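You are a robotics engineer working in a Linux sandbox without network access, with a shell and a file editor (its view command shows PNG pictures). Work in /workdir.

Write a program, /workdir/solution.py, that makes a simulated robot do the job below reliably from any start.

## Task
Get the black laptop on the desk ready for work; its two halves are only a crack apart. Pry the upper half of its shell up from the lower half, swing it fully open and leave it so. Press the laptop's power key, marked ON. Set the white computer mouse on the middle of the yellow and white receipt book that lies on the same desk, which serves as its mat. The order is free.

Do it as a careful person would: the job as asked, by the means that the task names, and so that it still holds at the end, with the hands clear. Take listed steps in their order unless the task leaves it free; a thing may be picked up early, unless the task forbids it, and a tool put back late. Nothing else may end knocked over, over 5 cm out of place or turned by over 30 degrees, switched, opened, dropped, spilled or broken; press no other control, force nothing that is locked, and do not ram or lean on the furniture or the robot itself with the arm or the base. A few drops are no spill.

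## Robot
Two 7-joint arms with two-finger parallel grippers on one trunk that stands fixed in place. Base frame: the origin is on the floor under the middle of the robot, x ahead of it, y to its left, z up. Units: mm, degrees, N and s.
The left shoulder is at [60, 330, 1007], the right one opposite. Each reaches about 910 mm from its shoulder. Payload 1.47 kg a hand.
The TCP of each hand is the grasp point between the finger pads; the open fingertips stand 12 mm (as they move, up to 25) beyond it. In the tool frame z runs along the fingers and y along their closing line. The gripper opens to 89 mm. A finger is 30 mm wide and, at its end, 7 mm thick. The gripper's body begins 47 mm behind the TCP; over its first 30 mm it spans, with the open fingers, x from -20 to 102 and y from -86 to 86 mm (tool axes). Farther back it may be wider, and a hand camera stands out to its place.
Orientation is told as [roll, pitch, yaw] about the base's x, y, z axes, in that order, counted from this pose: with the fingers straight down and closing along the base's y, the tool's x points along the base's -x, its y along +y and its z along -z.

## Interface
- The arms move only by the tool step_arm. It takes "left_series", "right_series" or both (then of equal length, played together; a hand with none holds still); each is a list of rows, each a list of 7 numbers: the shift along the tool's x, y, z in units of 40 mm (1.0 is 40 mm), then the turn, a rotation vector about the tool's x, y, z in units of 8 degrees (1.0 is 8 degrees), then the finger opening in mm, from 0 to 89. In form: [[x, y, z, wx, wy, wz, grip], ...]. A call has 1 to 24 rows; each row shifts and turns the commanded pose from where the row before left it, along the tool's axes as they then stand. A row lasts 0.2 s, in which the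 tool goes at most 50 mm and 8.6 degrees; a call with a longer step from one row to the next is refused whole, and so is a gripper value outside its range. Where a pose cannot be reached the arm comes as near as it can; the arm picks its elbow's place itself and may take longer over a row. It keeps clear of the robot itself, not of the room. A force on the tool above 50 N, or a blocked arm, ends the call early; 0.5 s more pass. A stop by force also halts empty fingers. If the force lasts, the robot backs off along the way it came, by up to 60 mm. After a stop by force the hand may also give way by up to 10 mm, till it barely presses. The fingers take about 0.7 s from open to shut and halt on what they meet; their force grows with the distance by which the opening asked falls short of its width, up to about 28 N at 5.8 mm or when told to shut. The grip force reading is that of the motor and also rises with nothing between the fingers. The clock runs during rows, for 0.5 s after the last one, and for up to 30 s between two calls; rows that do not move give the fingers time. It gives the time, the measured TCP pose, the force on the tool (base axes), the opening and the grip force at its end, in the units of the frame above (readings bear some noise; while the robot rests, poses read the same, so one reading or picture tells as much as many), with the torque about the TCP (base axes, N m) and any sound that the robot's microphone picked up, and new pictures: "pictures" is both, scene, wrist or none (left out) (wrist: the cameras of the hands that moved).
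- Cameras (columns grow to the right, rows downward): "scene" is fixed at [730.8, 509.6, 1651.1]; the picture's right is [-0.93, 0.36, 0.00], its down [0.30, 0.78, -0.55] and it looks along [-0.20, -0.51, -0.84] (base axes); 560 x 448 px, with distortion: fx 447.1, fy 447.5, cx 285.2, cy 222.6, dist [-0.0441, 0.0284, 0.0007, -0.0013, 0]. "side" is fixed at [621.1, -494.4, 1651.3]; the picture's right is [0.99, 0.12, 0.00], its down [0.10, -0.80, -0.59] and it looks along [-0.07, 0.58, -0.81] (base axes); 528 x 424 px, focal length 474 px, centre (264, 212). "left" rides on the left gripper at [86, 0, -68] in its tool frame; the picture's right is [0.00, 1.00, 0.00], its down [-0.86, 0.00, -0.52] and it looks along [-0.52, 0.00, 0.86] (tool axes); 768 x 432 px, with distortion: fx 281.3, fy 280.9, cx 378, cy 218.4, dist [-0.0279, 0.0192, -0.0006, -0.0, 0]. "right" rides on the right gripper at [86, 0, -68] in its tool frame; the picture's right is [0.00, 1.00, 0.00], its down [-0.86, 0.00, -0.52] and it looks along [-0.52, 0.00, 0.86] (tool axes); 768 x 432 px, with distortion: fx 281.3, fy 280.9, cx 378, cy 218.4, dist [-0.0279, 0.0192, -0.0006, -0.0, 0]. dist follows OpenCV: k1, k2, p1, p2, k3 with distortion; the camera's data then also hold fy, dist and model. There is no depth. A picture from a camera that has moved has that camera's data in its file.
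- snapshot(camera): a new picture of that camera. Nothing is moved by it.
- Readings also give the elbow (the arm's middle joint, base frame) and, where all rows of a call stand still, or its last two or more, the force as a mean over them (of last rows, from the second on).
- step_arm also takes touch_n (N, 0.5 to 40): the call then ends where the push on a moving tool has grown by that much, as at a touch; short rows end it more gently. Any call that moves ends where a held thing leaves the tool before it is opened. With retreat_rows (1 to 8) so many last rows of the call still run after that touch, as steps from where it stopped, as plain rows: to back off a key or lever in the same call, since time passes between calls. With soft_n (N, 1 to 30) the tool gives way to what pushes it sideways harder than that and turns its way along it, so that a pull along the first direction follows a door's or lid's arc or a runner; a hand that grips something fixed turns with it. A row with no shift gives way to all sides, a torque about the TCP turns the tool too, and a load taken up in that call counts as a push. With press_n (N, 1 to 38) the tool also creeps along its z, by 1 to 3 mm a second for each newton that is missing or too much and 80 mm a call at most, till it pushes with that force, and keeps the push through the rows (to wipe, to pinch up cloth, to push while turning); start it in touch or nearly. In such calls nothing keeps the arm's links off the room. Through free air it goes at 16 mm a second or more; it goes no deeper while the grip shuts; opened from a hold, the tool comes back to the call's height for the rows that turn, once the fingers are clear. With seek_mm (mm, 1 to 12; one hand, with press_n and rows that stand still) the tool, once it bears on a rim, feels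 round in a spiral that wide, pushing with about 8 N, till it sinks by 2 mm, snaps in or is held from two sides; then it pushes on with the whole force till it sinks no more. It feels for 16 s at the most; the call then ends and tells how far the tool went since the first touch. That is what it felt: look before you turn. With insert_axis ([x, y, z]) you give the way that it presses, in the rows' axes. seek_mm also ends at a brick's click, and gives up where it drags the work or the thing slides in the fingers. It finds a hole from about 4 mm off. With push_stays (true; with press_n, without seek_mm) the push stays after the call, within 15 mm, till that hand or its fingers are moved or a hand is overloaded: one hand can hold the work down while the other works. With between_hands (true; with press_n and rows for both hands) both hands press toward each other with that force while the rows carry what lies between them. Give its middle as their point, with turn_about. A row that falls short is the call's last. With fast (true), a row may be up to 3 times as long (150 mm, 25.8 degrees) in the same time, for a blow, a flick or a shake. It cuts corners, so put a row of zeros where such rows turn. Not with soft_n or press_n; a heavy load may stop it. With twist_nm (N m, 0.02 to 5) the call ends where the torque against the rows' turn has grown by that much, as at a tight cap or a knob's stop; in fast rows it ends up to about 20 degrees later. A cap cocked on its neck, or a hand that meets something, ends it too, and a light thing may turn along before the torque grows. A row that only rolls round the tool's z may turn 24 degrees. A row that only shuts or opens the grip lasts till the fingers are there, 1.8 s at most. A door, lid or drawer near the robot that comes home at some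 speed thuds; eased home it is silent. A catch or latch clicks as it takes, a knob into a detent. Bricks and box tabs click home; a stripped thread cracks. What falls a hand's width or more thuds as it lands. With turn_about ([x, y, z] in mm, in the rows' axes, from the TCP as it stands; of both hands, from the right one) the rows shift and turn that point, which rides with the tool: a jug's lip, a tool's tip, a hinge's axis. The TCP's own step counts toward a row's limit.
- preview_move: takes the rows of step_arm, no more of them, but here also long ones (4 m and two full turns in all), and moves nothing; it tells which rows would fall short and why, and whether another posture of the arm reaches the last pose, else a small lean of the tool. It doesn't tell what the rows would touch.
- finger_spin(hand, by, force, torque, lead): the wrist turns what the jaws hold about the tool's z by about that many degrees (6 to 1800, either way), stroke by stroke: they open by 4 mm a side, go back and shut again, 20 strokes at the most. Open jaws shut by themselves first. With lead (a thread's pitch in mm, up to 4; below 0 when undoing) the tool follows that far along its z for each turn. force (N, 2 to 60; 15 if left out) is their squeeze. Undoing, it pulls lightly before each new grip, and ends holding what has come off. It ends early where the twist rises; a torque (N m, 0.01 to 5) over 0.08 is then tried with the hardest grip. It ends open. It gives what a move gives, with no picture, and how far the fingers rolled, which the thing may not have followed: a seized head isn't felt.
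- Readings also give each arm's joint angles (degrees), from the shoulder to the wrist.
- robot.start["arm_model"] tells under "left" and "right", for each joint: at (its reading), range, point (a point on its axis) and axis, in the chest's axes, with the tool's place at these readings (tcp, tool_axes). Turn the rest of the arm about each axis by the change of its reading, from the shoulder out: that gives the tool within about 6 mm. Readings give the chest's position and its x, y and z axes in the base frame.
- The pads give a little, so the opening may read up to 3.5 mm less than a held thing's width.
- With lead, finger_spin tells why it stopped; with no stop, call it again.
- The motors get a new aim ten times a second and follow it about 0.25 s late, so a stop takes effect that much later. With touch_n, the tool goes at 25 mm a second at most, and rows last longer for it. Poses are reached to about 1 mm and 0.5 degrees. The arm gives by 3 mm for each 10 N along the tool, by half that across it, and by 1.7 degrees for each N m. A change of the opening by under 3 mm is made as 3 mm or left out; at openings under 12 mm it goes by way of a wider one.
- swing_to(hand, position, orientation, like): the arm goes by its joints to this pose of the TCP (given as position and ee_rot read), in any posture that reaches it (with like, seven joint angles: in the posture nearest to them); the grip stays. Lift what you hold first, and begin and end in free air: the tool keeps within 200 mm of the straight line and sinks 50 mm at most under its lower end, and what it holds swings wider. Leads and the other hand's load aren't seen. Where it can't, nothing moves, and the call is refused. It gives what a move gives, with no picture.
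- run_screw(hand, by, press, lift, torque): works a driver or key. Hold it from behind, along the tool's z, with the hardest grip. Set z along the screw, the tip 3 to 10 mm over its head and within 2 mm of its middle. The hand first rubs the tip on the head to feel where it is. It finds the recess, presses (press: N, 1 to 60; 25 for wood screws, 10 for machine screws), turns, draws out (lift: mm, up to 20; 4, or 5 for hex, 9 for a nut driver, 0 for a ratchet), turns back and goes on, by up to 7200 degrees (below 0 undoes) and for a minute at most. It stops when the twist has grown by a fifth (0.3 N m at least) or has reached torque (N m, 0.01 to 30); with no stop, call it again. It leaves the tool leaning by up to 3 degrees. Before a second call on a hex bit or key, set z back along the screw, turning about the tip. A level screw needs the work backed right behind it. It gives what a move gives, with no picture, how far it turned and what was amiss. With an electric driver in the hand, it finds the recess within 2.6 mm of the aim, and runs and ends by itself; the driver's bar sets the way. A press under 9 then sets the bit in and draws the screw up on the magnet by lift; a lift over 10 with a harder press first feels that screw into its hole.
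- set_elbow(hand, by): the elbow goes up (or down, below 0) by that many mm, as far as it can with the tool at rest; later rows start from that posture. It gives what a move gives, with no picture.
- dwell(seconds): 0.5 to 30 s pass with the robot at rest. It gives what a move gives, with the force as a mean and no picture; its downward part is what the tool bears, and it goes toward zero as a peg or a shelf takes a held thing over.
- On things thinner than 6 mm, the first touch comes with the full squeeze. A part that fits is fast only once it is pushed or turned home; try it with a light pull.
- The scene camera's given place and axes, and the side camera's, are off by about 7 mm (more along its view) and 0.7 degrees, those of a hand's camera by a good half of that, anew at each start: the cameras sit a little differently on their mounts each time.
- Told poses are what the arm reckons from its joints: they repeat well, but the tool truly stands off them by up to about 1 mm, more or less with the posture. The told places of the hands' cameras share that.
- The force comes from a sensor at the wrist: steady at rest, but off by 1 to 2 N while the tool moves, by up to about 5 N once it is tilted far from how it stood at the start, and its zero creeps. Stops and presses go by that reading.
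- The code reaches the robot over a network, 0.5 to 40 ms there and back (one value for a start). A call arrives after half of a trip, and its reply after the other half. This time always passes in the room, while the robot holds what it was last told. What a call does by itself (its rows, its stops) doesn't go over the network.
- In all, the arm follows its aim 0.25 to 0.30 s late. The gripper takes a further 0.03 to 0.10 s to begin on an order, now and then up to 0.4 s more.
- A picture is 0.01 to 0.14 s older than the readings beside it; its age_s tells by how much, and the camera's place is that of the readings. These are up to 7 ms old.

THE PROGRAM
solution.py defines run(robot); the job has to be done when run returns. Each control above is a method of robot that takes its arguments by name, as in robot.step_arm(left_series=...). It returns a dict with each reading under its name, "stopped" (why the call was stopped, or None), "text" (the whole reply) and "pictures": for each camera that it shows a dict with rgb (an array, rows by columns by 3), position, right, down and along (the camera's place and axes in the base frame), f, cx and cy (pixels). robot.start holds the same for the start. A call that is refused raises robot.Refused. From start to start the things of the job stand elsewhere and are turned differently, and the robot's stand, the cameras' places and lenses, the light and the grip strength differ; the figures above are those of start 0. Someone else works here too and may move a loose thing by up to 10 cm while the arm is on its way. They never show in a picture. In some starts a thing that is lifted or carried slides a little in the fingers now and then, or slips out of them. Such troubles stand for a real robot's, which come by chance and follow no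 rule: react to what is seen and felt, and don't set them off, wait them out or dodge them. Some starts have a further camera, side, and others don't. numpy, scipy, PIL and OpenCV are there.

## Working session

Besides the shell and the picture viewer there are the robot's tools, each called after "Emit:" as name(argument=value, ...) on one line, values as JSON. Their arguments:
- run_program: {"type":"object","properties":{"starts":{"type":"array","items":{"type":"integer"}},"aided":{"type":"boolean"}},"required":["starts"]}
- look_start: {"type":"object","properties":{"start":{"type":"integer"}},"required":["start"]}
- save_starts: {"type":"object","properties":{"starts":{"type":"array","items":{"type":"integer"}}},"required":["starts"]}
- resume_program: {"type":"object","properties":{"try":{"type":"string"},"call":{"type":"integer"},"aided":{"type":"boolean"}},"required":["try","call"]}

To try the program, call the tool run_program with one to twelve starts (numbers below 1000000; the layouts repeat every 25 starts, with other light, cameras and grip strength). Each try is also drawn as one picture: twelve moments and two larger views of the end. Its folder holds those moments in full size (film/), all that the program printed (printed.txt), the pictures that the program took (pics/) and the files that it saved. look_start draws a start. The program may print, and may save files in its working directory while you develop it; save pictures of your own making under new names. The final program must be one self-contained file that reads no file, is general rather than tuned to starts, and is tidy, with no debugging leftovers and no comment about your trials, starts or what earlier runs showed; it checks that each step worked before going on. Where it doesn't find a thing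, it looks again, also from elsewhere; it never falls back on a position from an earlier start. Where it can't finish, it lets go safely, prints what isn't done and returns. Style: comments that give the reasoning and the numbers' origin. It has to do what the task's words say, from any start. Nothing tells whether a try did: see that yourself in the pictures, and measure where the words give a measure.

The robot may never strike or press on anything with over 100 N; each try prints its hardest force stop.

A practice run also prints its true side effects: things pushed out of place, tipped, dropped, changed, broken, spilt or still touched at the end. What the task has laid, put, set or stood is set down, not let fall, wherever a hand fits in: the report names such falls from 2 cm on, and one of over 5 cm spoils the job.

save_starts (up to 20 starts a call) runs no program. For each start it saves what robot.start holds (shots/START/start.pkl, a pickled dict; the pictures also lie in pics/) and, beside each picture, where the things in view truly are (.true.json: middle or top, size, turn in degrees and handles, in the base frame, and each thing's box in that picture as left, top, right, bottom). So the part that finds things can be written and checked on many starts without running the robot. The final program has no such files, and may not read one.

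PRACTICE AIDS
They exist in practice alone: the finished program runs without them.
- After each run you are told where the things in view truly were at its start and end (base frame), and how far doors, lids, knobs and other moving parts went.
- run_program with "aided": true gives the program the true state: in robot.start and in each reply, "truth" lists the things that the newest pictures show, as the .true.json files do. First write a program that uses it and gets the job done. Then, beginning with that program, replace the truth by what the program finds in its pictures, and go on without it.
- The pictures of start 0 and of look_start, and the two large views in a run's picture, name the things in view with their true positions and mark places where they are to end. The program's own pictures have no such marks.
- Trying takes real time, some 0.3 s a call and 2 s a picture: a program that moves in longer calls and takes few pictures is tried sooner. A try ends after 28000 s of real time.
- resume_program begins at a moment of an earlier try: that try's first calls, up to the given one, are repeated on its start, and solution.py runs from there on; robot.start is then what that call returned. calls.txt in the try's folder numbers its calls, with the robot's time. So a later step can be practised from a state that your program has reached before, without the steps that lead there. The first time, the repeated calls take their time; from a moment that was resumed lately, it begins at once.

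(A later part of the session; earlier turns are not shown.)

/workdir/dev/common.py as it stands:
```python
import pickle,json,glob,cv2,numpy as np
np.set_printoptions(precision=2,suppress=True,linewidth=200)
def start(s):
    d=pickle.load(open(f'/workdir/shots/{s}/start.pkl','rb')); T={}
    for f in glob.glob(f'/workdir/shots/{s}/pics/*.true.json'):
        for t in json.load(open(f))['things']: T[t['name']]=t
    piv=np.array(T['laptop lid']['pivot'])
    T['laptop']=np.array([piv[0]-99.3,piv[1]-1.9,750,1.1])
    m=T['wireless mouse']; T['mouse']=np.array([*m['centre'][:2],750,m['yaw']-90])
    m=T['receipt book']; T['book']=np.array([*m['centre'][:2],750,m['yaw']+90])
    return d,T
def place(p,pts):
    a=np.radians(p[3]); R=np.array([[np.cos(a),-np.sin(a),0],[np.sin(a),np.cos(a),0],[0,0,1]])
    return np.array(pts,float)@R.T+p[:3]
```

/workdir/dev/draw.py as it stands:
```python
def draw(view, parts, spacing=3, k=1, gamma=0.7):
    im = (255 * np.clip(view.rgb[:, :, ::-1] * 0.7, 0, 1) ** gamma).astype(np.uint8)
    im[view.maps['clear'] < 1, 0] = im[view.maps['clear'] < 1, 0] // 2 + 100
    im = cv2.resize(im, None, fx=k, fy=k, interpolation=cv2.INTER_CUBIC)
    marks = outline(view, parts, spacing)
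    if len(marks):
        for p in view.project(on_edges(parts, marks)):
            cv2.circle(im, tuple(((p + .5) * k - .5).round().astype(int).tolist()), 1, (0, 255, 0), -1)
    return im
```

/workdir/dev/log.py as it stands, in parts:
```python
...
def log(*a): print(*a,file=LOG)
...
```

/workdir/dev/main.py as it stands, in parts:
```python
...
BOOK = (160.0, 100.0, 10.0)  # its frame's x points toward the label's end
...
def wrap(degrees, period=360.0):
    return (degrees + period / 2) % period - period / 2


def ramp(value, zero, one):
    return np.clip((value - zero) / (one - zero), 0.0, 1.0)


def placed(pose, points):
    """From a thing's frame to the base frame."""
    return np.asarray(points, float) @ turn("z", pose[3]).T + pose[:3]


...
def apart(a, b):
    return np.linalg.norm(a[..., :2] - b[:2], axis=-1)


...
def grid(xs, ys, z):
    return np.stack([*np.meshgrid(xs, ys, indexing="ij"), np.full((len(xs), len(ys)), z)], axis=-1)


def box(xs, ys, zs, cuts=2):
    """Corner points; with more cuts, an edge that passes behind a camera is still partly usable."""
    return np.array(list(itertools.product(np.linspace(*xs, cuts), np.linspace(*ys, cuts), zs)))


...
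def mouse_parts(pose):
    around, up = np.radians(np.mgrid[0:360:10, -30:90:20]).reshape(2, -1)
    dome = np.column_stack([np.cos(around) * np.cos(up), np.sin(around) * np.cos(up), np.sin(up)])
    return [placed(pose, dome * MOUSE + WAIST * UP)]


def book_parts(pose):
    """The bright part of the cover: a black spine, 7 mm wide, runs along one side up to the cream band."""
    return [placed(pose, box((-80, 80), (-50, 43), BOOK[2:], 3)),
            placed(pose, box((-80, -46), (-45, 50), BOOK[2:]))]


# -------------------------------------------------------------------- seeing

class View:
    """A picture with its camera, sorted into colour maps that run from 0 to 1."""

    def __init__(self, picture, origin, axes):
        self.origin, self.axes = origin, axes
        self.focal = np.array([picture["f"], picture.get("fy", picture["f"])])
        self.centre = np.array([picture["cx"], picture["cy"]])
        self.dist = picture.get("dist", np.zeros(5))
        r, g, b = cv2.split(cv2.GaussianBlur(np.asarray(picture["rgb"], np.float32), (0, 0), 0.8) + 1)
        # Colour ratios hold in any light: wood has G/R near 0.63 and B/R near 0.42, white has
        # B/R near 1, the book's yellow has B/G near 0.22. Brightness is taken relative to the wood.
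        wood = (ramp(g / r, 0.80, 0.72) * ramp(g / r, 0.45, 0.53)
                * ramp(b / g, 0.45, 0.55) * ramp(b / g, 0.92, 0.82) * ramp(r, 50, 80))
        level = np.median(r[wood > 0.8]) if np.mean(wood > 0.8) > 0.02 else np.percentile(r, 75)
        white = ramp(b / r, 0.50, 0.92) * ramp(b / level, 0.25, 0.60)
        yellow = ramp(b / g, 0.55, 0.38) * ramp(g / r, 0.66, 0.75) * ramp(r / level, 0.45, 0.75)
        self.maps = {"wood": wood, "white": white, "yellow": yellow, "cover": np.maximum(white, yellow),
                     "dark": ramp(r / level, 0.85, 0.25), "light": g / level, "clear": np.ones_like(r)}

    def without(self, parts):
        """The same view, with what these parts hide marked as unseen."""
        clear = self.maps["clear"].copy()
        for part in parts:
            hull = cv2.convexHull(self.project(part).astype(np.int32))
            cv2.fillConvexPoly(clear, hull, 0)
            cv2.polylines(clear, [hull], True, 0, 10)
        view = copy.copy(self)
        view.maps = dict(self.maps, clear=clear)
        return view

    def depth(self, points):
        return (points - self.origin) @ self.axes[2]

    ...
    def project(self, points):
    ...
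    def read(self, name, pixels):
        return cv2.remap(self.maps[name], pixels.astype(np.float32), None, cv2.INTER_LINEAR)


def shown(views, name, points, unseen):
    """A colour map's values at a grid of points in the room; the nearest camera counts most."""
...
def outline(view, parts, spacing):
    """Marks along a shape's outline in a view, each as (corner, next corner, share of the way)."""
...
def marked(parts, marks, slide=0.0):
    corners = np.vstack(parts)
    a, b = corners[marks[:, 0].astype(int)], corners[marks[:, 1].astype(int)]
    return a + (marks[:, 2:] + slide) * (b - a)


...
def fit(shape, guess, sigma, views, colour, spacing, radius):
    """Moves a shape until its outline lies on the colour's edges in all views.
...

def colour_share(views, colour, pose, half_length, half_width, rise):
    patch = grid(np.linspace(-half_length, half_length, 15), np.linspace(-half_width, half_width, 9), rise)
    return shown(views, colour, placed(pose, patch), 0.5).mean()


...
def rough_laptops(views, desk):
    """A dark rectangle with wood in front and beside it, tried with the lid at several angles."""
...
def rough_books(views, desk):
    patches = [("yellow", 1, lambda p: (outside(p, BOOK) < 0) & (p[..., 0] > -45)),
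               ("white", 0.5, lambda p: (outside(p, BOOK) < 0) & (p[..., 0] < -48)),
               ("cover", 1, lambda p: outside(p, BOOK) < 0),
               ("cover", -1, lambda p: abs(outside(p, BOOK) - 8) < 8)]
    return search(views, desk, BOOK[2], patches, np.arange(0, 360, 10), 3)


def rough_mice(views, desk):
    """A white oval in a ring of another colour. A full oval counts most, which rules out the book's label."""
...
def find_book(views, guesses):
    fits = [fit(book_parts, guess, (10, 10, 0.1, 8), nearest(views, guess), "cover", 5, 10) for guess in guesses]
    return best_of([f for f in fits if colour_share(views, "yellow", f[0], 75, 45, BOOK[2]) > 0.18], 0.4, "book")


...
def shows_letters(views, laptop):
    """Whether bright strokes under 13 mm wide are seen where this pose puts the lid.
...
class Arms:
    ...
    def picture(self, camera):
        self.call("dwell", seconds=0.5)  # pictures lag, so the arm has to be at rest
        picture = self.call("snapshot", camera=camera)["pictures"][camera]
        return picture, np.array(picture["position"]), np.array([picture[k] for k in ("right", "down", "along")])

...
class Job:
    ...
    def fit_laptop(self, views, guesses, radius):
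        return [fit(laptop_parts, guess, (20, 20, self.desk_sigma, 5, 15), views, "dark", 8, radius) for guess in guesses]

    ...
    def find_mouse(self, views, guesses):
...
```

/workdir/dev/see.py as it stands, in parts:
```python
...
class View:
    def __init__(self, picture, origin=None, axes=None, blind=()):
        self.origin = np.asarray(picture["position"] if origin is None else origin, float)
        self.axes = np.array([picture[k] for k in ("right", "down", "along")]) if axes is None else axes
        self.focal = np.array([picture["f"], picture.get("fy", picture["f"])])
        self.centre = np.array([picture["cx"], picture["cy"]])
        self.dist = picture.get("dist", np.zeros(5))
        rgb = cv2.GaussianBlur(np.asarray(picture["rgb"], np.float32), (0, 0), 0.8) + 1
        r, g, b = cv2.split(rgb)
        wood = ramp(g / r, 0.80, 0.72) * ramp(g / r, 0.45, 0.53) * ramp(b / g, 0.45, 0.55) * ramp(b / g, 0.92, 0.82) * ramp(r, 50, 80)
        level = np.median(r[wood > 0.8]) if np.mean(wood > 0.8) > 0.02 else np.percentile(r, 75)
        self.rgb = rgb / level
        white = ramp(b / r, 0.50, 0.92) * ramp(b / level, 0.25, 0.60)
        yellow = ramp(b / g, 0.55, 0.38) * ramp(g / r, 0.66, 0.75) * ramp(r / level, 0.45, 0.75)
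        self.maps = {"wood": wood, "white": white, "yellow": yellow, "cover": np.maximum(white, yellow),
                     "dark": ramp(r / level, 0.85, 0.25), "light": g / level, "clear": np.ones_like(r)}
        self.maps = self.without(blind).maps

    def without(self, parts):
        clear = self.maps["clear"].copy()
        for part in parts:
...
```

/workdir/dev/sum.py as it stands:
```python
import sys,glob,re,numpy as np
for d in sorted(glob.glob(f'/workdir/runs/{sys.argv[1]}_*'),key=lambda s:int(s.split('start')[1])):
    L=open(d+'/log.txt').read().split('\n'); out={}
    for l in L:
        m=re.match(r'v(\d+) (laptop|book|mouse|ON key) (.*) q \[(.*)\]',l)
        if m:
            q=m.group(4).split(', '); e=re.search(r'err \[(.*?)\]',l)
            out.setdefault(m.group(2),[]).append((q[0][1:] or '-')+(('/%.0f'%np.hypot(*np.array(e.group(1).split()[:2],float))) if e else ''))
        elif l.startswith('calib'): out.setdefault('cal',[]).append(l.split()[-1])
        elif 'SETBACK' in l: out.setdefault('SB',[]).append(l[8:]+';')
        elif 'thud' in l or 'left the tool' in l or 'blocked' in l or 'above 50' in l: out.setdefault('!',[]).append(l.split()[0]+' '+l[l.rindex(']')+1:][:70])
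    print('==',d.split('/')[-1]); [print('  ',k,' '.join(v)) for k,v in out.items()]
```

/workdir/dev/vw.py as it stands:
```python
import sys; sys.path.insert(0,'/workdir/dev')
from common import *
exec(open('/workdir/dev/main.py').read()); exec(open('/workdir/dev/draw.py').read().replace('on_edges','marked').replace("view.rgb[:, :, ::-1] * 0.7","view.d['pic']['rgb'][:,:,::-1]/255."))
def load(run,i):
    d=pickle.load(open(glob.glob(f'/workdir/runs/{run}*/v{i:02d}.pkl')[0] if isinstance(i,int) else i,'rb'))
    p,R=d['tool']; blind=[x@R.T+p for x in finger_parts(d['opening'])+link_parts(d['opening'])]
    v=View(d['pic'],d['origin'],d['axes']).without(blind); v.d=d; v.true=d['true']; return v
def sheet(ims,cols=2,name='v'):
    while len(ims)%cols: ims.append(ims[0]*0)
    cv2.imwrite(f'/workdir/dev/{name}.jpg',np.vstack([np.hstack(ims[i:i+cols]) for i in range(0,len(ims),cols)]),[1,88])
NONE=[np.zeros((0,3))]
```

```bash
cd /workdir && python dev/sum.py 014; grep -E "^v.. (mouse|held)" runs/014_start12/log.txt | cut -c1-140
```

```text
== 014_start5
   cal 0.97 1.0
   laptop .87/3 .67/9 .72/2 .72/2 .73/2 .73/2
   ON key .93/1 .9/0
   book .92/2 .87/16 .89/2 .94/2 .77/2
   mouse .81/2 .94/0 .93/0 .94/2 .95/1 .97/1 .84/3
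== 014_start7
   cal 0.97 0.96
   laptop .97/1 .82/1 .66/0 .66/0 .67/1 .66/1
   ON key .95/5 .93/1
   book .96/2 .98/5 .92/2 .94/1 .95/5
   mouse .0/1 .95/1 .82/1 .95/3 .95/1 .84/1 .0/1
   ! 133.5  stopped in row 21 (right hand): the held thing left the tool; the com
   SB the mouse slipped out of the fingers;
== 014_start8
   cal 0.99 0.85
   laptop .98/0 .88/1 .66/1 .66/1 .66/0 .65/1
   ON key .95/2 .93/1
   book .99/2 .99/2 .93/5 .95/7 .87/2
   mouse .0/2 .95/2 .94/2 .0/1 .95/1 .92/1 .08/2
== 014_start9
   cal 0.98 0.98
   laptop .95/1 .83/2 .71/0 .69/0 .7/1 .7/1 .69/0 .69/1
   ON key .94/2 .92/1
   book .99/3 .98/2 .98/2 .0/1 .0/1 .0/1 .98/2 .77/2 .99/2
   mouse .0/2 .98/1 - .99/2 .97/1 .97/1 .87/2 .95/1 .84/1 .88/2 .77/2 .71/2 .86/2
   SB the mouse is not seen;
== 014_start10
   cal 0.96 0.96
   laptop .97/2 .81/1 .73/1 .72/1 .72/1 .72/1
   ON key .94/1 .91/0
   book .99/1 .98/1 .93/2 .93/2 .84/2
   mouse .76/1 .94/1 .75/1 .88/2 .97/1 .97/1 .86/2
== 014_start12
   cal 0.97 0.79
   laptop .86/2 .85/3 .67/1 .68/1 .7/1 .69/1 .7/1 .7/1 .7/1 .71/1 .71/1 .7/1 .67/1
   ON key .94/1 .92/1
   book .98/3 .99/3 .0/2 .91/2 .0/3 .0/2 .94/2 .0/3 .0/2 .92/2
   mouse .95/1 .95/0 .91/0 .95/0 .8/1 - .94/0 .82/1 - .95/0 .82/1 - .95/0 - .94/1 - .95/1 .84/1 - .94/0 - .94/0 - .95/1
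   SB the mouse is not seen; the mouse is not seen; the mouse is not seen; the mouse is not seen; the mouse is not seen; the mouse is not seen; the mouse is not seen; the mouse is not seen;
== 014_start13
   cal 0.98 0.96
   laptop .9/1 .84/2 .69/2 .7/2 .69/2 .7/1
   ON key .93/5 .91/0
   book .94/2 .92/2 .81/1 .99/5
   mouse .0/3 .94/1 .94/1 .0/2 .97/2 .93/2 .9/2
v08 mouse [ 628.2 -213.4  750.1  -86.4] err [0.2 0.6 0.1 0.6] q [0.95, 0.92, 0.92, 0.92, 0.43]
v09 mouse [ 628.2 -214.3  750.1  -86.2] err [ 0.2 -0.3  0.1  0.8] q [0.95]
v10 mouse [ 628.1 -214.4  750.1  -86.8] err [ 0.1 -0.4  0.1  0.2] q [0.91]
v11 held [-1.   0.7  0.7  0.5] err [ -0.2  -0.2   0.1 180.1] 0.76
v13 mouse [ 639.1 -180.1  750.1  -40.6] err [ 0.1 -0.1  0.1  0.4] q [0.95, 0.94, 0.94, 0.94, 0.44]
v14 mouse [ 639.6 -180.6  750.1  -39.7] err [ 0.6 -0.6  0.1  1.3] q [0.8]
v15 mouse None err  q []
v17 mouse [ 638.7 -180.4  750.1  -40.5] err [-0.3 -0.4  0.1  0.5] q [0.94, 0.93, 0.93, 0.93, 0.43]
v18 mouse [ 639.3 -180.7  750.1  -39.8] err [ 0.3 -0.7  0.1  1.2] q [0.82]
v19 mouse None err  q []
v21 mouse [ 639.3 -179.9  750.1  -40.9] err [0.3 0.1 0.1 0.1] q [0.95, 0.95, 0.95, 0.35, 0.32]
v22 mouse [ 639.3 -180.5  750.1  -40. ] err [ 0.3 -0.5  0.1  1. ] q [0.82]
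v23 mouse None err  q []
v25 mouse [ 639.1 -179.7  750.1  -40.2] err [0.1 0.3 0.1 0.8] q [0.95, 0.95, 0.94, 0.94, 0.44]
v26 mouse None err  q []
v28 mouse [ 638.7 -180.5  750.1  -40.2] err [-0.3 -0.5  0.1  0.8] q [0.94, 0.93, 0.93, 0.93, 0.43]
v29 mouse None err  q []
v31 mouse [ 639.6 -179.7  750.1  -40.8] err [0.6 0.3 0.1 0.2] q [0.95, 0.95, 0.95, 0.42, 0.34]
v32 mouse [ 639.1 -180.6  750.1  -39.9] err [ 0.1 -0.6  0.1  1.1] q [0.84]
v33 mouse None err  q []
v35 mouse [ 638.7 -179.9  750.1  -40.5] err [-0.3  0.1  0.1  0.5] q [0.94, 0.94, 0.94, 0.94, 0.4]
v36 mouse None err  q []
v38 mouse [ 639.  -179.8  750.1  -40.1] err [0.  0.2 0.1 0.9] q [0.94, 0.94, 0.94, 0.94, 0.5]
v39 mouse None err  q []
v41 mouse [ 639.1 -179.2  750.1  -40.7] err [0.1 0.8 0.1 0.3] q [0.95, 0.95, 0.95, 0.35, 0.32]
```

```bash
cd /workdir && grep -E "^v(03|12|13|1[01]) (book|laptop)" runs/014_start5/log.txt; python - <<'E'
exec(open('/workdir/dev/vw.py').read())
ims=[]
def mp(v,n): return cv2.cvtColor((v.maps[n]*255).astype(np.uint8),cv2.COLOR_GRAY2BGR)
for i in (15,26):
    v=load('014_start12',i); ims+=[draw(v,mouse_parts(v.true['mouse']),gamma=1),mp(v,'white')]
    rgb=v.d['pic']['rgb']; c=v.project(v.true['mouse'][:3]+[0,0,18]).astype(int); print(rgb[c[1]-25,c[0]+10],rgb[c[1]+25,c[0]+10],colour_share([v],'white',v.true['mouse'],38,15,18),np.median(rgb[v.maps['wood']>.8],0))
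for i in (12,13):
    v=load('014_start5',i); ims+=[draw(v,book_parts(v.true['book']),gamma=1)]
sheet(ims)
E
```

```text
v03 laptop [719.1  -5.5 749.7   1.    9.2] err [-0.4  8.5 -0.3 -0.1 -0.8] q [0.67, 0.66, 0.64, 0.51, 0.47]
v13 laptop [719.7 -12.2 750.2   1.2  95. ] err [0.2 1.8 0.2 0.  0. ] q [0.73, 0.54]
v13 book [709.8 250.6 750.2  89.6] err [-0.2 15.6  0.2 -0.4] q [0.87, 0.86, 0.72]
[186 171 163] [192 176 170] 0.85717654 [162.  93.  57.]
[206 188 180] [230 212 202] 0.8815344 [176. 102.  63.]
```

View /workdir/dev/v.jpg

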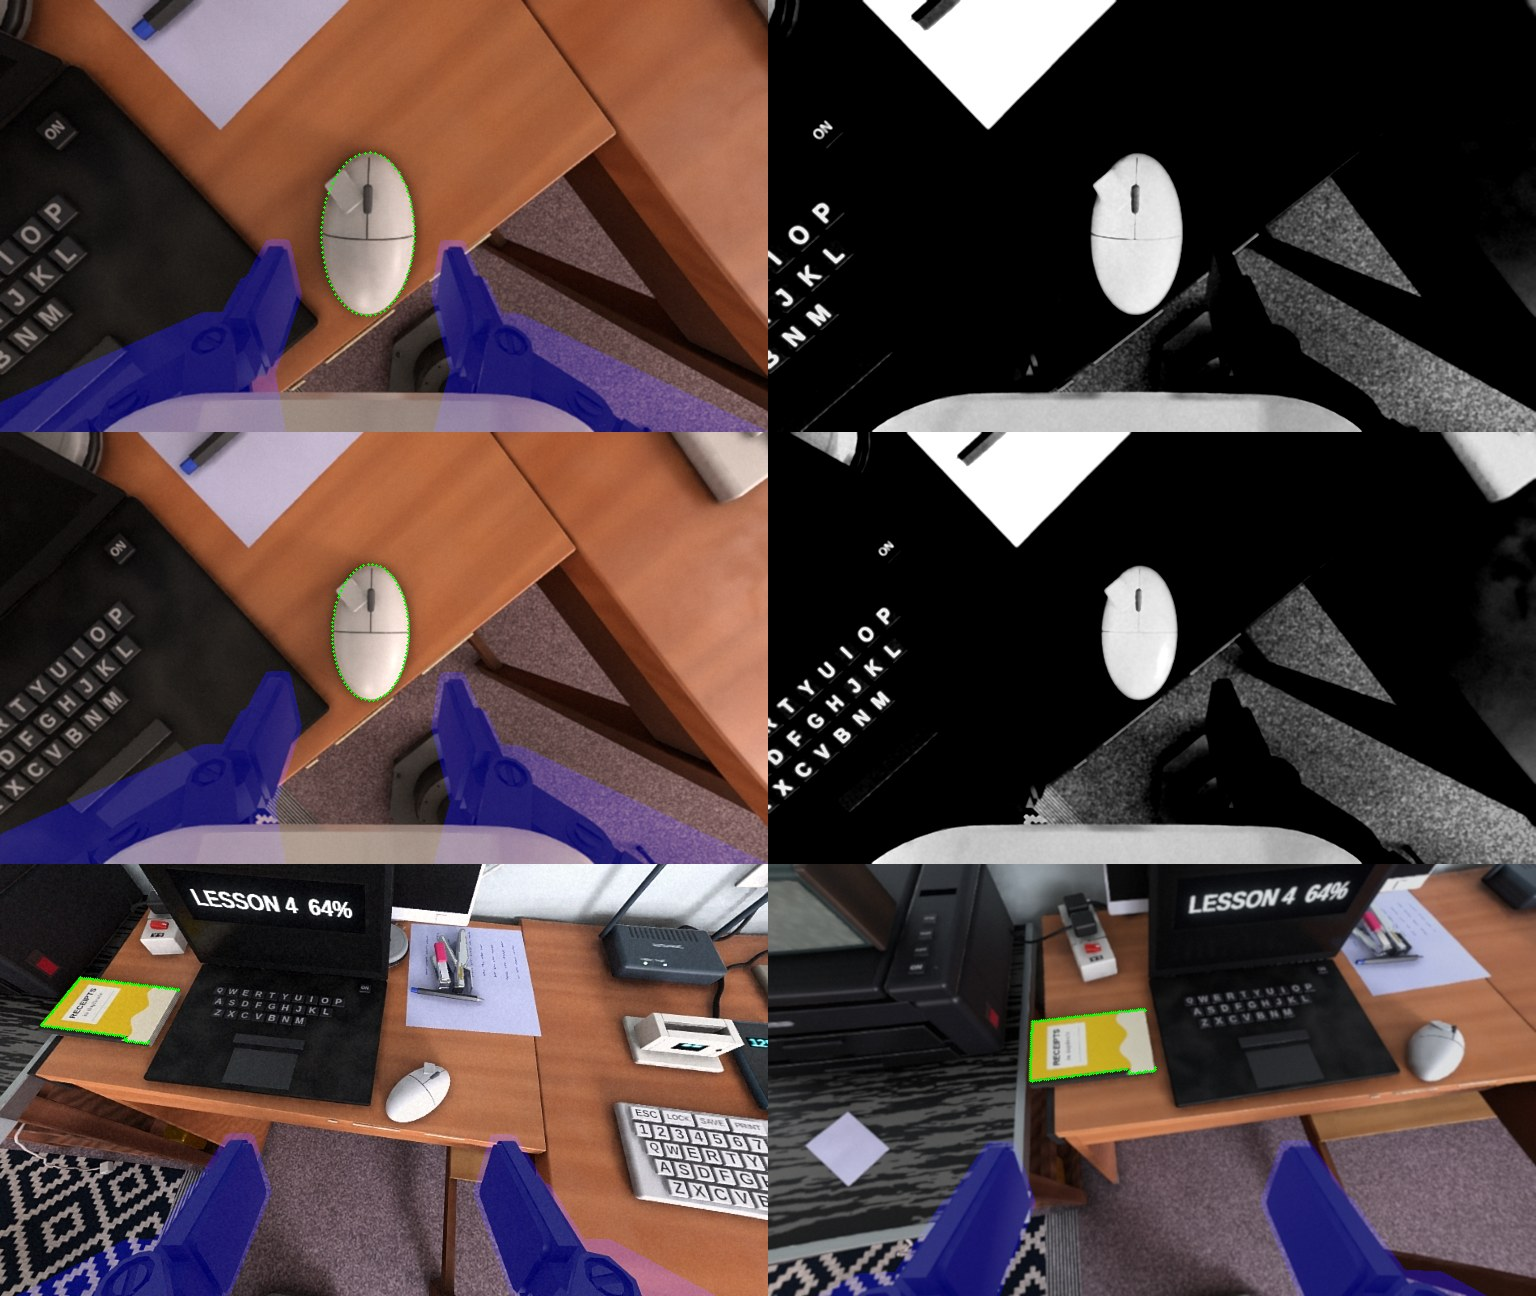

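```bash
cd /workdir && python - <<'E'
exec(open('/workdir/dev/vw.py').read())
import re
rows=[]
for d in sorted(glob.glob('/workdir/runs/01[1-4]_*')):
    for f in sorted(glob.glob(d+'/v*.pkl')):
        v=load(0,f); t=v.true.get('mouse')
        if t is None: continue
        P=placed(t,grid(np.linspace(-30,30,9),np.linspace(-12,12,5),20.)); px=v.project(P)
        if v.read('clear',px).min()<1 or v.depth(P).min()<20 or v.read('white',px).mean()<.6: continue
        rgb=v.d['pic']['rgb'].astype(np.float32); m=np.median(cv2.remap(rgb,px.astype(np.float32),None,1).reshape(-1,3),0); w=np.median(rgb[v.maps['wood']>.8],0)
        if (v.maps['wood']>.8).mean()<.02: continue
        rows.append([m[1]/m[0],m[2]/m[0],w[1]/w[0],w[2]/w[0],m[0]/w[0],m.max()])
r=np.array(rows); np.set_printoptions(precision=3,suppress=True)
print(len(r)); 
for n,c in zip('mG mB wG wB lum max'.split(),r.T): print(n,np.percentile(c,[0,2,50,98,100]),c.std().round(3))
for k in (.5,.7,1):
    x=r[:,1]/(r[:,3]/np.median(r[:,3]))**k; y=r[:,0]/(r[:,2]/np.median(r[:,2]))**k; print(k,np.percentile(x,[0,2,50,98,100]),x.std().round(3),y.std().round(3))
v=load('014_start5',13); t=v.true['book']; c=v.project(t[:3]).astype(int); sl=(slice(c[1]-60,c[1]+60),slice(c[0]-95,c[0]+95))
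ims=[cv2.resize(v.d['pic']['rgb'][sl][:,:,::-1],None,fx=4,fy=4),cv2.cvtColor(cv2.resize((v.maps['cover'][sl]*255).astype(np.uint8),None,fx=4,fy=4),8)]
for col,p in (((0,255,0),t),((0,0,255),t+[0,15.6,0,0])):
    parts=book_parts(p)
    for q in v.project(marked(parts,outline(v,parts,5))): cv2.circle(ims[1],tuple(((q-c+[95,60]+.5)*4).astype(int).tolist()),2,col,-1)
sheet(ims)
E
```

```text
365
mG [0.908 0.914 0.997 1.048 1.084] 0.037
mB [0.863 0.872 1.01  1.125 1.142] 0.067
wG [0.543 0.55  0.62  0.675 0.694] 0.033
wB [0.326 0.333 0.413 0.486 0.503] 0.041
lum [0.679 0.74  1.169 1.392 1.5  ] 0.179
max [100.246 121.368 195.949 254.043 254.453] 35.681
0.5 [0.927 0.937 1.003 1.065 1.103] 0.031 0.019
0.7 [0.925 0.942 1.007 1.066 1.088] 0.031 0.019
1 [0.881 0.91  1.01  1.111 1.154] 0.051 0.028
```

View /workdir/dev/v.jpg

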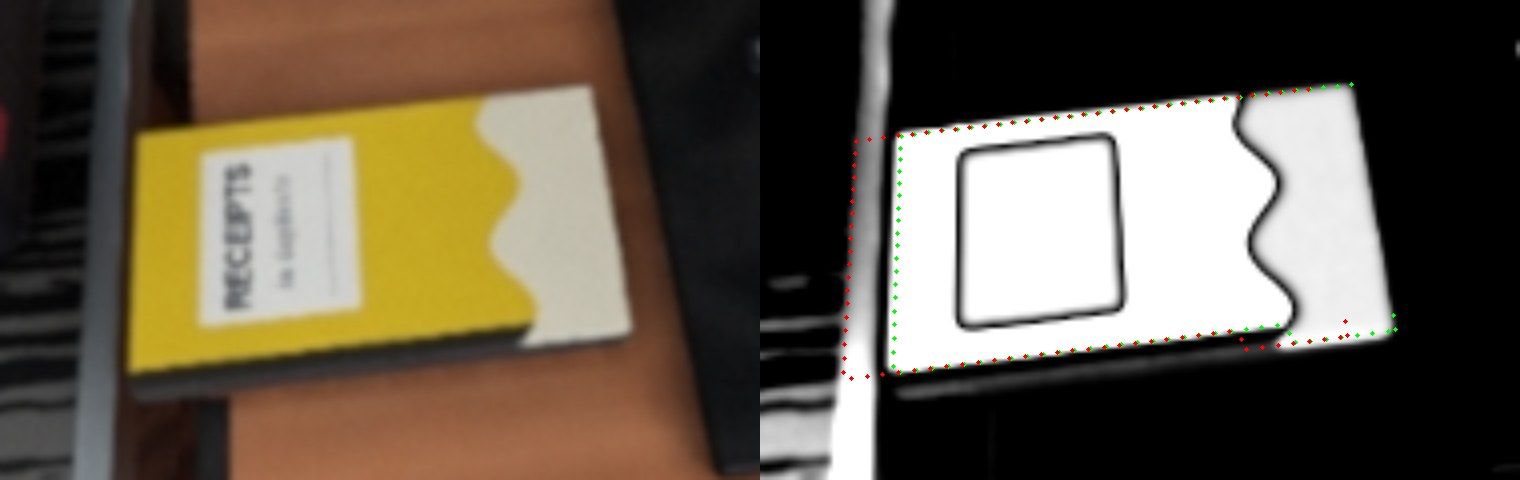

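```bash
cd /workdir && cp dev/main.py dev/main_014.py && python - <<'E'
s=open('dev/main.py').read()
def rep(a,b):
    global s
    assert s.count(a)==1,(s.count(a),a); s=s.replace(a,b)
rep('''    return [placed(pose, box((-80, 80), (-50, 43), BOOK[2:], 3)),
            placed(pose, box((-80, -46), (-45, 50), BOOK[2:]))]''','''    return [placed(pose, box((-47, 80), (-50, 43), BOOK[2:], 3)),
            placed(pose, box((-80, -46), (-50, 50), BOOK[2:], 3))]''')
a=s.index('        r, g, b = cv2.split('); b=s.index('    def without')
s=s[:a]+'''        rgb = cv2.GaussianBlur(np.asarray(picture["rgb"], np.float32), (0, 0), 0.8) + 1
        # The desk's wood sets the scale of brightness and the colour balance. Its sheen varies
        # about as much as the cameras' cast does, so the balance is corrected only in part.
        wood = rgb[woodiness(*cv2.split(rgb)) > 0.8]
        usual = np.median(wood, axis=0) if len(wood) > 0.02 * rgb[..., 0].size else np.percentile(rgb, 75) * WOOD
        r, g, b = cv2.split(np.float32(rgb * (usual[0] * WOOD / usual) ** 0.6))
        # Ratios of the channels hold in sun and shade: white has all near 1, the book's yellow G/R 0.85 and B/G 0.22.
        cover = ramp(g / r, 0.66, 0.80) * ramp(g / usual[0], 0.35, 0.70)
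        self.maps = {"wood": woodiness(r, g, b), "cover": cover, "yellow": cover * ramp(b / g, 0.55, 0.38),
                     "white": ramp(b / r, 0.50, 0.92) * ramp(b / usual[0], 0.25, 0.60),
                     "dark": ramp(r / usual[0], 0.85, 0.25), "light": g / usual[0], "clear": np.ones_like(r)}

'''+s[b:]
rep('''class View:''','''WOOD = np.array([1.0, 0.62, 0.41], np.float32)  # the desk's red, green and blue in neutral light


def woodiness(r, g, b):
    return (ramp(g / r, 0.80, 0.72) * ramp(g / r, 0.45, 0.53)
            * ramp(b / g, 0.45, 0.55) * ramp(b / g, 0.92, 0.82) * ramp(r, 50, 80))


class View:''')
rep('''    return shown(views, colour, placed(pose, patch), 0.5).mean()''','''    return np.mean(shown(views, colour, placed(pose, patch), 0.0) > 0.4)''')
open('dev/main.py','w').write(s)
E
cat > dev/ev3.py <<'E'
# replay perception on all saved views
import sys,re
src=open('/workdir/dev/vw.py').read().replace("/workdir/dev/main.py","/workdir/dev/"+sys.argv[1]); exec(src)
class R: start={}
res={}
def add(k,name,p,t,q,x=None):
    res.setdefault(k,[]).append((np.inf if p is None else apart(p,t), 0 if p is None or len(p)<4 else abs(wrap(p[3]-t[3],180)), q, name, x))
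Q=[None]
def best_of(fits,least,name):
    fits=sorted(fits,key=lambda f:-f[1]); Q[0]=fits
    return fits[0][0] if fits and fits[0][1]>=least else None
q=lambda:Q[0][0][1] if Q[0] else 0
def rival(t): return max([f[1] for f in Q[0] if apart(f[0],t)>10 or (len(t)>4 and abs(f[0][4]-t[4])>8)],default=0)
for d in sorted(sum((glob.glob('/workdir/runs/'+p) for p in sys.argv[2:]),[])):
    L=open(d+'/log.txt').read().split('\n'); L=[l for l in L if l.startswith('v') and ' screen ' not in l]
    V=lambda i:load(0,f'{d}/v{i:02d}.pkl')
    kinds={}
    for l in L: kinds.setdefault(int(l[1:l.index(' ')]),[]).append(l.split()[1])
    for i,ks in kinds.items():
        v=V(i); T=v.true; n=f'{d[14:]}:{i}'; J=Job(R); J.laptop=T['laptop']; J.book=T['book']
        if 'laptop' in ks:
            vs=[V(i-1),v]
            if v.d['opening']>50:
                fits=J.fit_laptop(vs,rough_laptops(vs,750.),25); p=best_of([f for f in fits if f[0][4]>60 or not shows_letters(vs,f[0])],.45,''); add('laptop '+('open' if T['laptop'][4]>60 else 'shut'),n,p,T['laptop'],q(),rival(T['laptop']))
            else:
                b=T['laptop']+[1.5,1,-3,0,0]; p=best_of(J.fit_laptop(vs,[np.append(placed(b,[0,y,0]),b[3:]) for y in range(-100,101,25)],14),.45,''); add('laptop close',n,p,T['laptop'],q(),rival(T['laptop']))
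            if 'book' in ks:
                p=find_book(vs,rough_books(vs,750.)); add('book survey',n,p,T['book'],q(),rival(T['book']))
                p=J.find_mouse(vs,rough_mice(vs,750.)); add('mouse survey'+' on book'*int(T['mouse'][2]>755),n,p,T['mouse'],q(),rival(T['mouse']))
        elif 'mouse' in ks:
            p=J.find_mouse([v],[T['mouse']+[2,-2,0,2]]); add('mouse close',n,p,T['mouse'],q(),colour_share([v],'white',T['mouse'],38,15,18)*-1)
        elif 'book' in ks:
            w=[v.without(mouse_parts(T['mouse']))]; p=find_book(w,[T['book']+[2,2,0,1]]+rough_books(w,750.)); add('book carry',n,p,T['book'],q(),rival(T['book']))
for k,r in res.items():
    e=np.array([x[:3] for x in r],float); w=np.argsort(-e[:,0])[:3]; lq=np.argsort(e[:,2])[:2]
    print(k,len(r),'med %.1f'%np.median(e[:,0]),'yaw max %.1f'%e[:,1].max(),'worst',[(r[j][3],round(float(e[j,0]),1)) for j in w],'lowq',[(r[j][3],round(float(e[j,2]),2)) for j in lq],'rival %.2f'%max(x[4] for x in r),'margin %.2f'%min(x[2]-x[4] for x in r))
E
(OMP_NUM_THREADS=1 python dev/ev3.py main_014.py '01[1-4]_*' > dev/a.txt 2>&1 &) ; OMP_NUM_THREADS=1 python dev/ev3.py main.py '01[1-4]_*'; sleep 8; echo OLD; cat dev/a.txt
```

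```text
laptop shut 18 med 1.3 yaw max 0.2 worst [('012_start0:1', 2.8), ('013_start5:1', 2.7), ('014_start5:1', 2.6)] lowq [('013_start5:1', 0.85), ('014_start12:1', 0.86)] rival 0.65 margin 0.28
laptop close 19 med 2.2 yaw max 0.6 worst [('014_start5:3', 7.4), ('012_start14:3', 3.4), ('012_start0:3', 3.2)] lowq [('013_start5:15', 0.5), ('013_start5:3', 0.63)] rival 0.76 margin 0.05
laptop open 86 med 2.3 yaw max 0.4 worst [('013_start6:20', 4.4), ('013_start6:12', 4.3), ('013_start5:35', 3.5)] lowq [('013_start6:12', 0.71), ('011_start15:26', 0.73)] rival 0.75 margin 0.17
book survey 67 med 2.3 yaw max 1.5 worst [('014_start13:21', 6.0), ('014_start9:27', 5.8), ('014_start9:12', 5.5)] lowq [('014_start12:31', 0.66), ('014_start12:21', 0.67)] rival 0.72 margin 0.14
mouse survey 49 med 1.6 yaw max 4.8 worst [('013_start3:12', 3.0), ('013_start3:8', 2.8), ('014_start13:8', 2.7)] lowq [('013_start2:8', 0.68), ('014_start12:17', 0.72)] rival 0.47 margin 0.26
mouse close 91 med 0.7 yaw max 2.0 worst [('011_start15:10', inf), ('012_start11:10', inf), ('013_start6:10', inf)] lowq [('011_start15:10', 0.0), ('012_start11:10', 0.0)] rival -0.13 margin 0.13
book carry 28 med inf yaw max 0.3 worst [('011_start15:23', inf), ('011_start15:24', inf), ('012_start0:14', inf)] lowq [('011_start15:23', 0.0), ('011_start15:24', 0.0)] rival 0.52 margin 0.00
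mouse survey on book 18 med 1.8 yaw max 12.4 worst [('013_start2:22', 6.0), ('011_start15:26', 5.5), ('012_start11:21', 5.0)] lowq [('013_start2:22', 0.68), ('014_start9:32', 0.81)] rival 0.69 margin 0.19
OLD
laptop shut 18 med 1.3 yaw max 0.2 worst [('012_start0:1', 2.8), ('013_start5:1', 2.7), ('014_start5:1', 2.6)] lowq [('013_start5:1', 0.85), ('014_start12:1', 0.86)] rival 0.65 margin 0.28
laptop close 19 med 2.2 yaw max 0.6 worst [('014_start5:3', 7.4), ('012_start14:3', 3.4), ('012_start0:3', 3.2)] lowq [('013_start5:15', 0.5), ('013_start5:3', 0.63)] rival 0.76 margin 0.05
laptop open 86 med 2.3 yaw max 0.4 worst [('013_start6:20', 4.4), ('013_start6:12', 4.3), ('013_start5:35', 3.5)] lowq [('013_start6:12', 0.71), ('011_start15:26', 0.73)] rival 0.73 margin 0.17
book survey 67 med 2.1 yaw max 0.6 worst [('013_start3:18', 6.0), ('013_start3:26', 6.0), ('013_start3:12', 5.8)] lowq [('014_start5:22', 0.8), ('013_start5:26', 0.81)] rival 0.91 margin 0.05
mouse survey 49 med 1.8 yaw max 4.9 worst [('012_start21:11', 4.1), ('012_start21:8', 3.3), ('013_start5:8', 2.9)] lowq [('012_start21:8', 0.66), ('013_start4:8', 0.71)] rival 0.47 margin 0.28
mouse close 91 med 0.9 yaw max 3.0 worst [('011_start15:10', inf), ('012_start11:10', inf), ('014_start12:23', inf)] lowq [('011_start15:10', 0.0), ('012_start11:10', 0.0)] rival -0.55 margin 0.55
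book carry 28 med 1.1 yaw max 1.1 worst [('011_start15:24', 7.9), ('014_start8:20', 6.9), ('014_start8:19', 5.4)] lowq [('013_start3:24', 0.73), ('014_start13:19', 0.77)] rival 0.79 margin 0.17
mouse survey on book 18 med 1.8 yaw max 3.9 worst [('011_start15:26', 5.5), ('012_start11:21', 5.0), ('014_start5:22', 2.9)] lowq [('013_start1:21', 0.79), ('014_start9:32', 0.79)] rival 0.66 margin 0.20
```

```bash
cd /workdir && python - <<'E'
exec(open('/workdir/dev/vw.py').read())
ims=[]
for r,i in (('014_start12',31),('014_start13',21),('014_start9',27),('014_start9',12),('013_start3',12),('014_start5',13)):
    v=load(r,i); t=v.true['book']; c=v.project(t[:3]).astype(int); sl=(slice(c[1]-80,c[1]+80),slice(c[0]-96,c[0]+96)); k=2
    f=find_book([v],rough_books([v],750.)); print((f-t).round(1))
    ims+=[cv2.resize(v.d['pic']['rgb'][sl][:,:,::-1],None,fx=k,fy=k),cv2.cvtColor(cv2.resize((v.maps['cover'][sl]*255).astype(np.uint8),None,fx=k,fy=k),8)]
    for col,p in (((0,255,0),t),((0,0,255),f)):
        parts=book_parts(p)
        for q in v.project(marked(parts,outline(v,parts,5))): cv2.circle(ims[-1],tuple(((q-c+[96,80]+.5)*k).astype(int).tolist()),1,col,-1)
sheet(ims,4)
E
```

```text
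[ -4.4  -8.9   0.  181.5]
[-2.5 -1.   0.  -0.3]
[-5.6 -1.5  0.  -0.1]
[-5.7 -0.6  0.   0.3]
[-0.   0.8  0.  -0. ]
[-0.2  1.4  0.  -0.2]
```

View /workdir/dev/v.jpg

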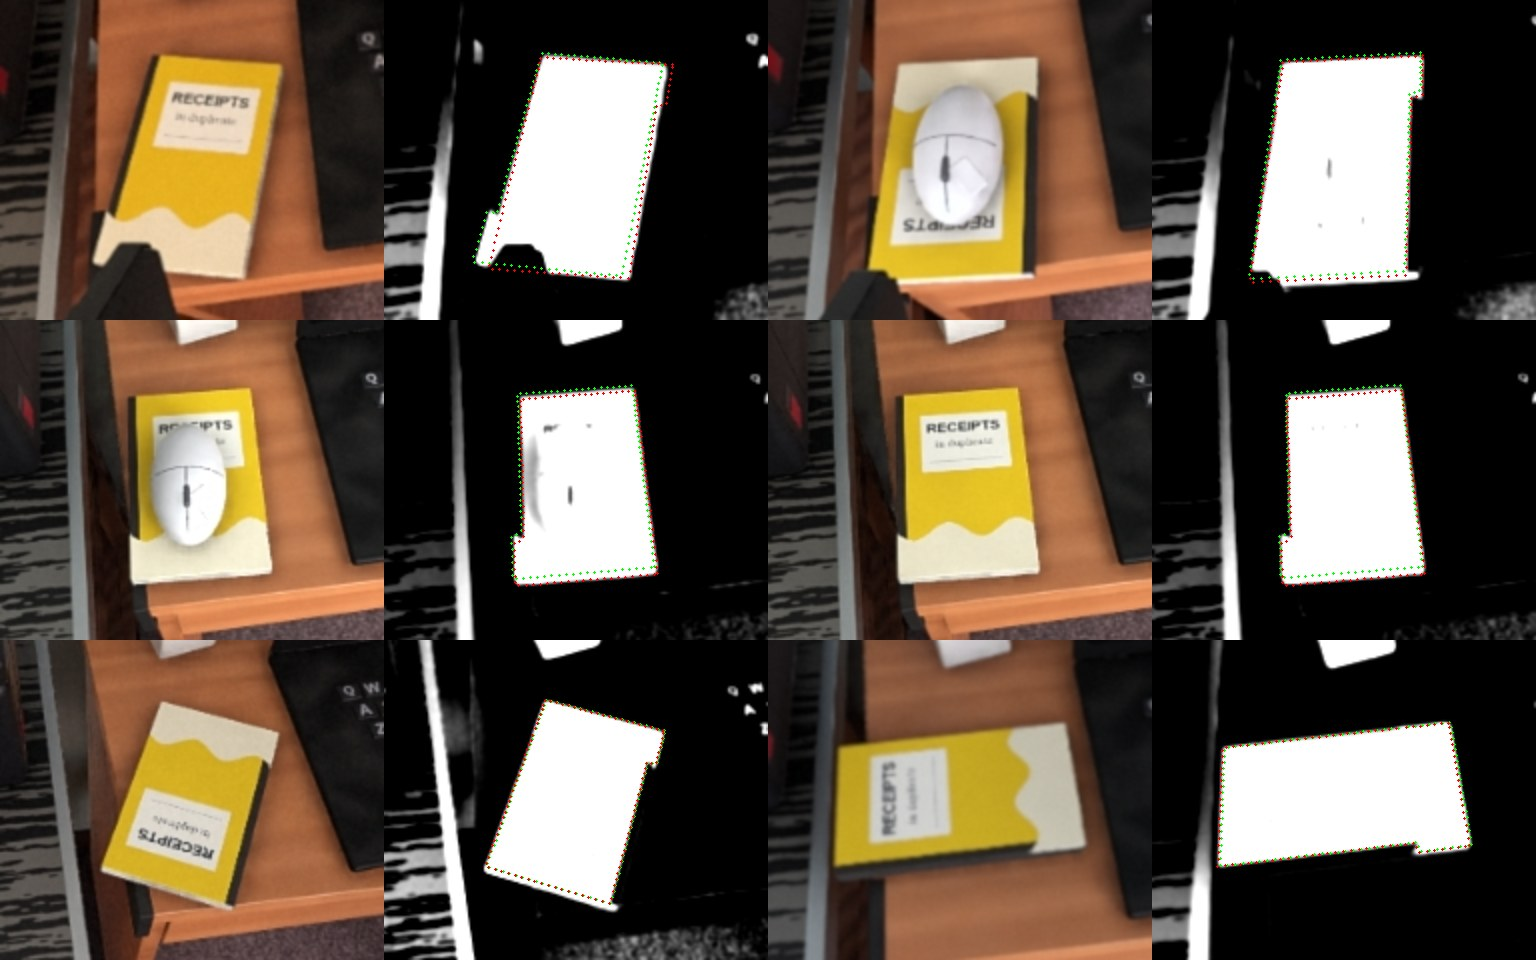

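```bash
cd /workdir && python - <<'E'
s=open('dev/main.py').read()
def rep(a,b):
    global s
    assert s.count(a)==1,(s.count(a),a); s=s.replace(a,b)
a=s.index('def book_parts'); b=s.index('# -------------------------------------------------------------------- seeing')
s=s[:a]+'''def book_parts(pose):
    """What is bright of the book: the pages' edges, and the cover but for 7 mm of black spine along one side."""
    def block(xs, y):
        return placed(pose, np.vstack([box(xs, (-50, y), BOOK[2:], 3), box(xs, (-50, y - 10), (2,), 3)]))

    return [block((-47, 80), 43), block((-80, -46), 50)]  # the cream band at the end covers the spine


'''+s[b:]
rep('''def colour_share(views, colour, pose, half_length, half_width, rise):''','''def colour_share(views, colour, pose, half_length, half_width, rise):
    """The share that has this colour, of what is seen of a patch."""''')
rep('''    return np.mean(shown(views, colour, placed(pose, patch), 0.0) > 0.4)''','''    values = shown(views, colour, placed(pose, patch), -1.0)
    return np.sum(values > 0.4) / max(np.sum(values > -0.5), values.size / 4)''')
open('dev/main.py','w').write(s)
E
(OMP_NUM_THREADS=1 python dev/ev3.py main.py '01[1-3]_*' > dev/a.txt 2>&1 &) ; OMP_NUM_THREADS=1 python dev/ev3.py main.py '014_*' | grep -v laptop; sleep 25; echo; grep -v laptop dev/a.txt
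```

```text
book survey 30 med 2.6 yaw max 1.0 worst [('014_start13:13', 3.8), ('014_start13:8', 3.7), ('014_start13:21', 3.6)] lowq [('014_start5:22', 0.83), ('014_start10:22', 0.85)] rival 0.72 margin 0.24
mouse survey 23 med 1.2 yaw max 1.7 worst [('014_start13:8', 2.7), ('014_start7:13', 2.6), ('014_start8:8', 2.5)] lowq [('014_start12:17', 0.72), ('014_start10:8', 0.82)] rival 0.46 margin 0.32
mouse close 42 med 0.8 yaw max 1.6 worst [('014_start13:14', 2.2), ('014_start13:15', 1.9), ('014_start9:29', 1.7)] lowq [('014_start9:28', 0.81), ('014_start12:19', 0.82)] rival -0.97 margin 1.80
book carry 13 med 1.1 yaw max 0.3 worst [('014_start7:20', inf), ('014_start7:19', inf), ('014_start9:30', 1.6)] lowq [('014_start7:20', 0.0), ('014_start7:19', 0.0)] rival 0.50 margin 0.00
mouse survey on book 7 med 2.3 yaw max 2.6 worst [('014_start9:27', 3.3), ('014_start8:22', 2.4), ('014_start5:22', 2.3)] lowq [('014_start9:32', 0.81), ('014_start10:22', 0.9)] rival 0.65 margin 0.22

book survey 37 med 1.7 yaw max 1.5 worst [('012_start11:21', 4.8), ('011_start15:26', 4.6), ('011_start15:17', 4.4)] lowq [('013_start5:35', 0.68), ('013_start5:26', 0.75)] rival 0.70 margin 0.18
mouse survey 26 med 1.9 yaw max 4.8 worst [('013_start3:12', 3.0), ('013_start3:8', 2.8), ('013_start5:8', 2.5)] lowq [('013_start2:8', 0.68), ('013_start4:8', 0.74)] rival 0.47 margin 0.26
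mouse close 49 med 0.6 yaw max 2.4 worst [('013_start6:10', inf), ('011_start15:18', 2.6), ('011_start15:19', 2.3)] lowq [('013_start6:10', 0.0), ('011_start15:10', 0.74)] rival -0.50 margin 0.50
book carry 15 med 1.2 yaw max 0.5 worst [('013_start3:24', inf), ('012_start11:18', 10.4), ('012_start11:19', 10.0)] lowq [('013_start3:24', 0.0), ('013_start2:20', 0.79)] rival 0.85 margin 0.00
mouse survey on book 11 med 1.6 yaw max 12.4 worst [('013_start2:22', 6.0), ('011_start15:26', 5.5), ('012_start11:21', 5.0)] lowq [('013_start2:22', 0.68), ('012_start0:16', 0.87)] rival 0.69 margin 0.19
```

```bash
cd /workdir && python - <<'E'
exec(open('/workdir/dev/vw.py').read())
ims=[]
for r,i in (('014_start7',19),('013_start3',24),('012_start11',18),('013_start2',20)):
    v=load(r,i); t=v.true['book']; v=v.without(mouse_parts(v.true['mouse']))
    print(r,[((f[0]-t).round(1).tolist(),round(float(f[1]),2),round(float(colour_share([v],'yellow',f[0],75,45,10)),2)) for f in [fit(book_parts,g,(10,10,.1,8),[v],'cover',5,10) for g in [t+[2,2,0,1]]+rough_books([v],750.)]])
    ims.append(draw(v,book_parts(t),spacing=5,gamma=1))
sheet(ims)
E
```

```text
014_start7 [([0.1, -0.7, 0.0, -0.4], 0.94, 0.16), ([0.1, -0.7, 0.0, -0.3], 0.94, 0.16), ([0.5, -7.8, -0.0, -0.3], 0.49, 0.11), ([0.1, -0.6, 0.0, -180.4], 0.67, 0.14)]
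013_start3 [([-0.6, -0.1, -0.0, -0.3], 1.0, 0.12), ([-0.6, -0.1, -0.0, -0.2], 1.0, 0.12), ([-0.7, -0.1, -0.0, -0.2], 1.0, 0.15), ([-0.6, -0.1, -0.0, -0.2], 1.0, 0.12)]
012_start11 [([-0.7, -0.7, -0.0, 0.1], 0.84, 0.6), ([2.2, 24.6, -0.0, 183.5], 0.29, 0.42), ([-0.7, 10.4, -0.0, 0.1], 0.84, 0.49), ([-5.9, 52.7, -0.0, 229.0], 0.18, 0.24)]
013_start2 [([-0.4, 0.7, -0.0, 0.1], 0.79, 0.45), ([-0.4, 0.7, -0.0, 360.1], 0.79, 0.45), ([-0.4, 0.7, -0.0, 0.1], 0.78, 0.45), ([11.8, -0.2, -0.0, 360.1], 0.52, 0.43)]
```

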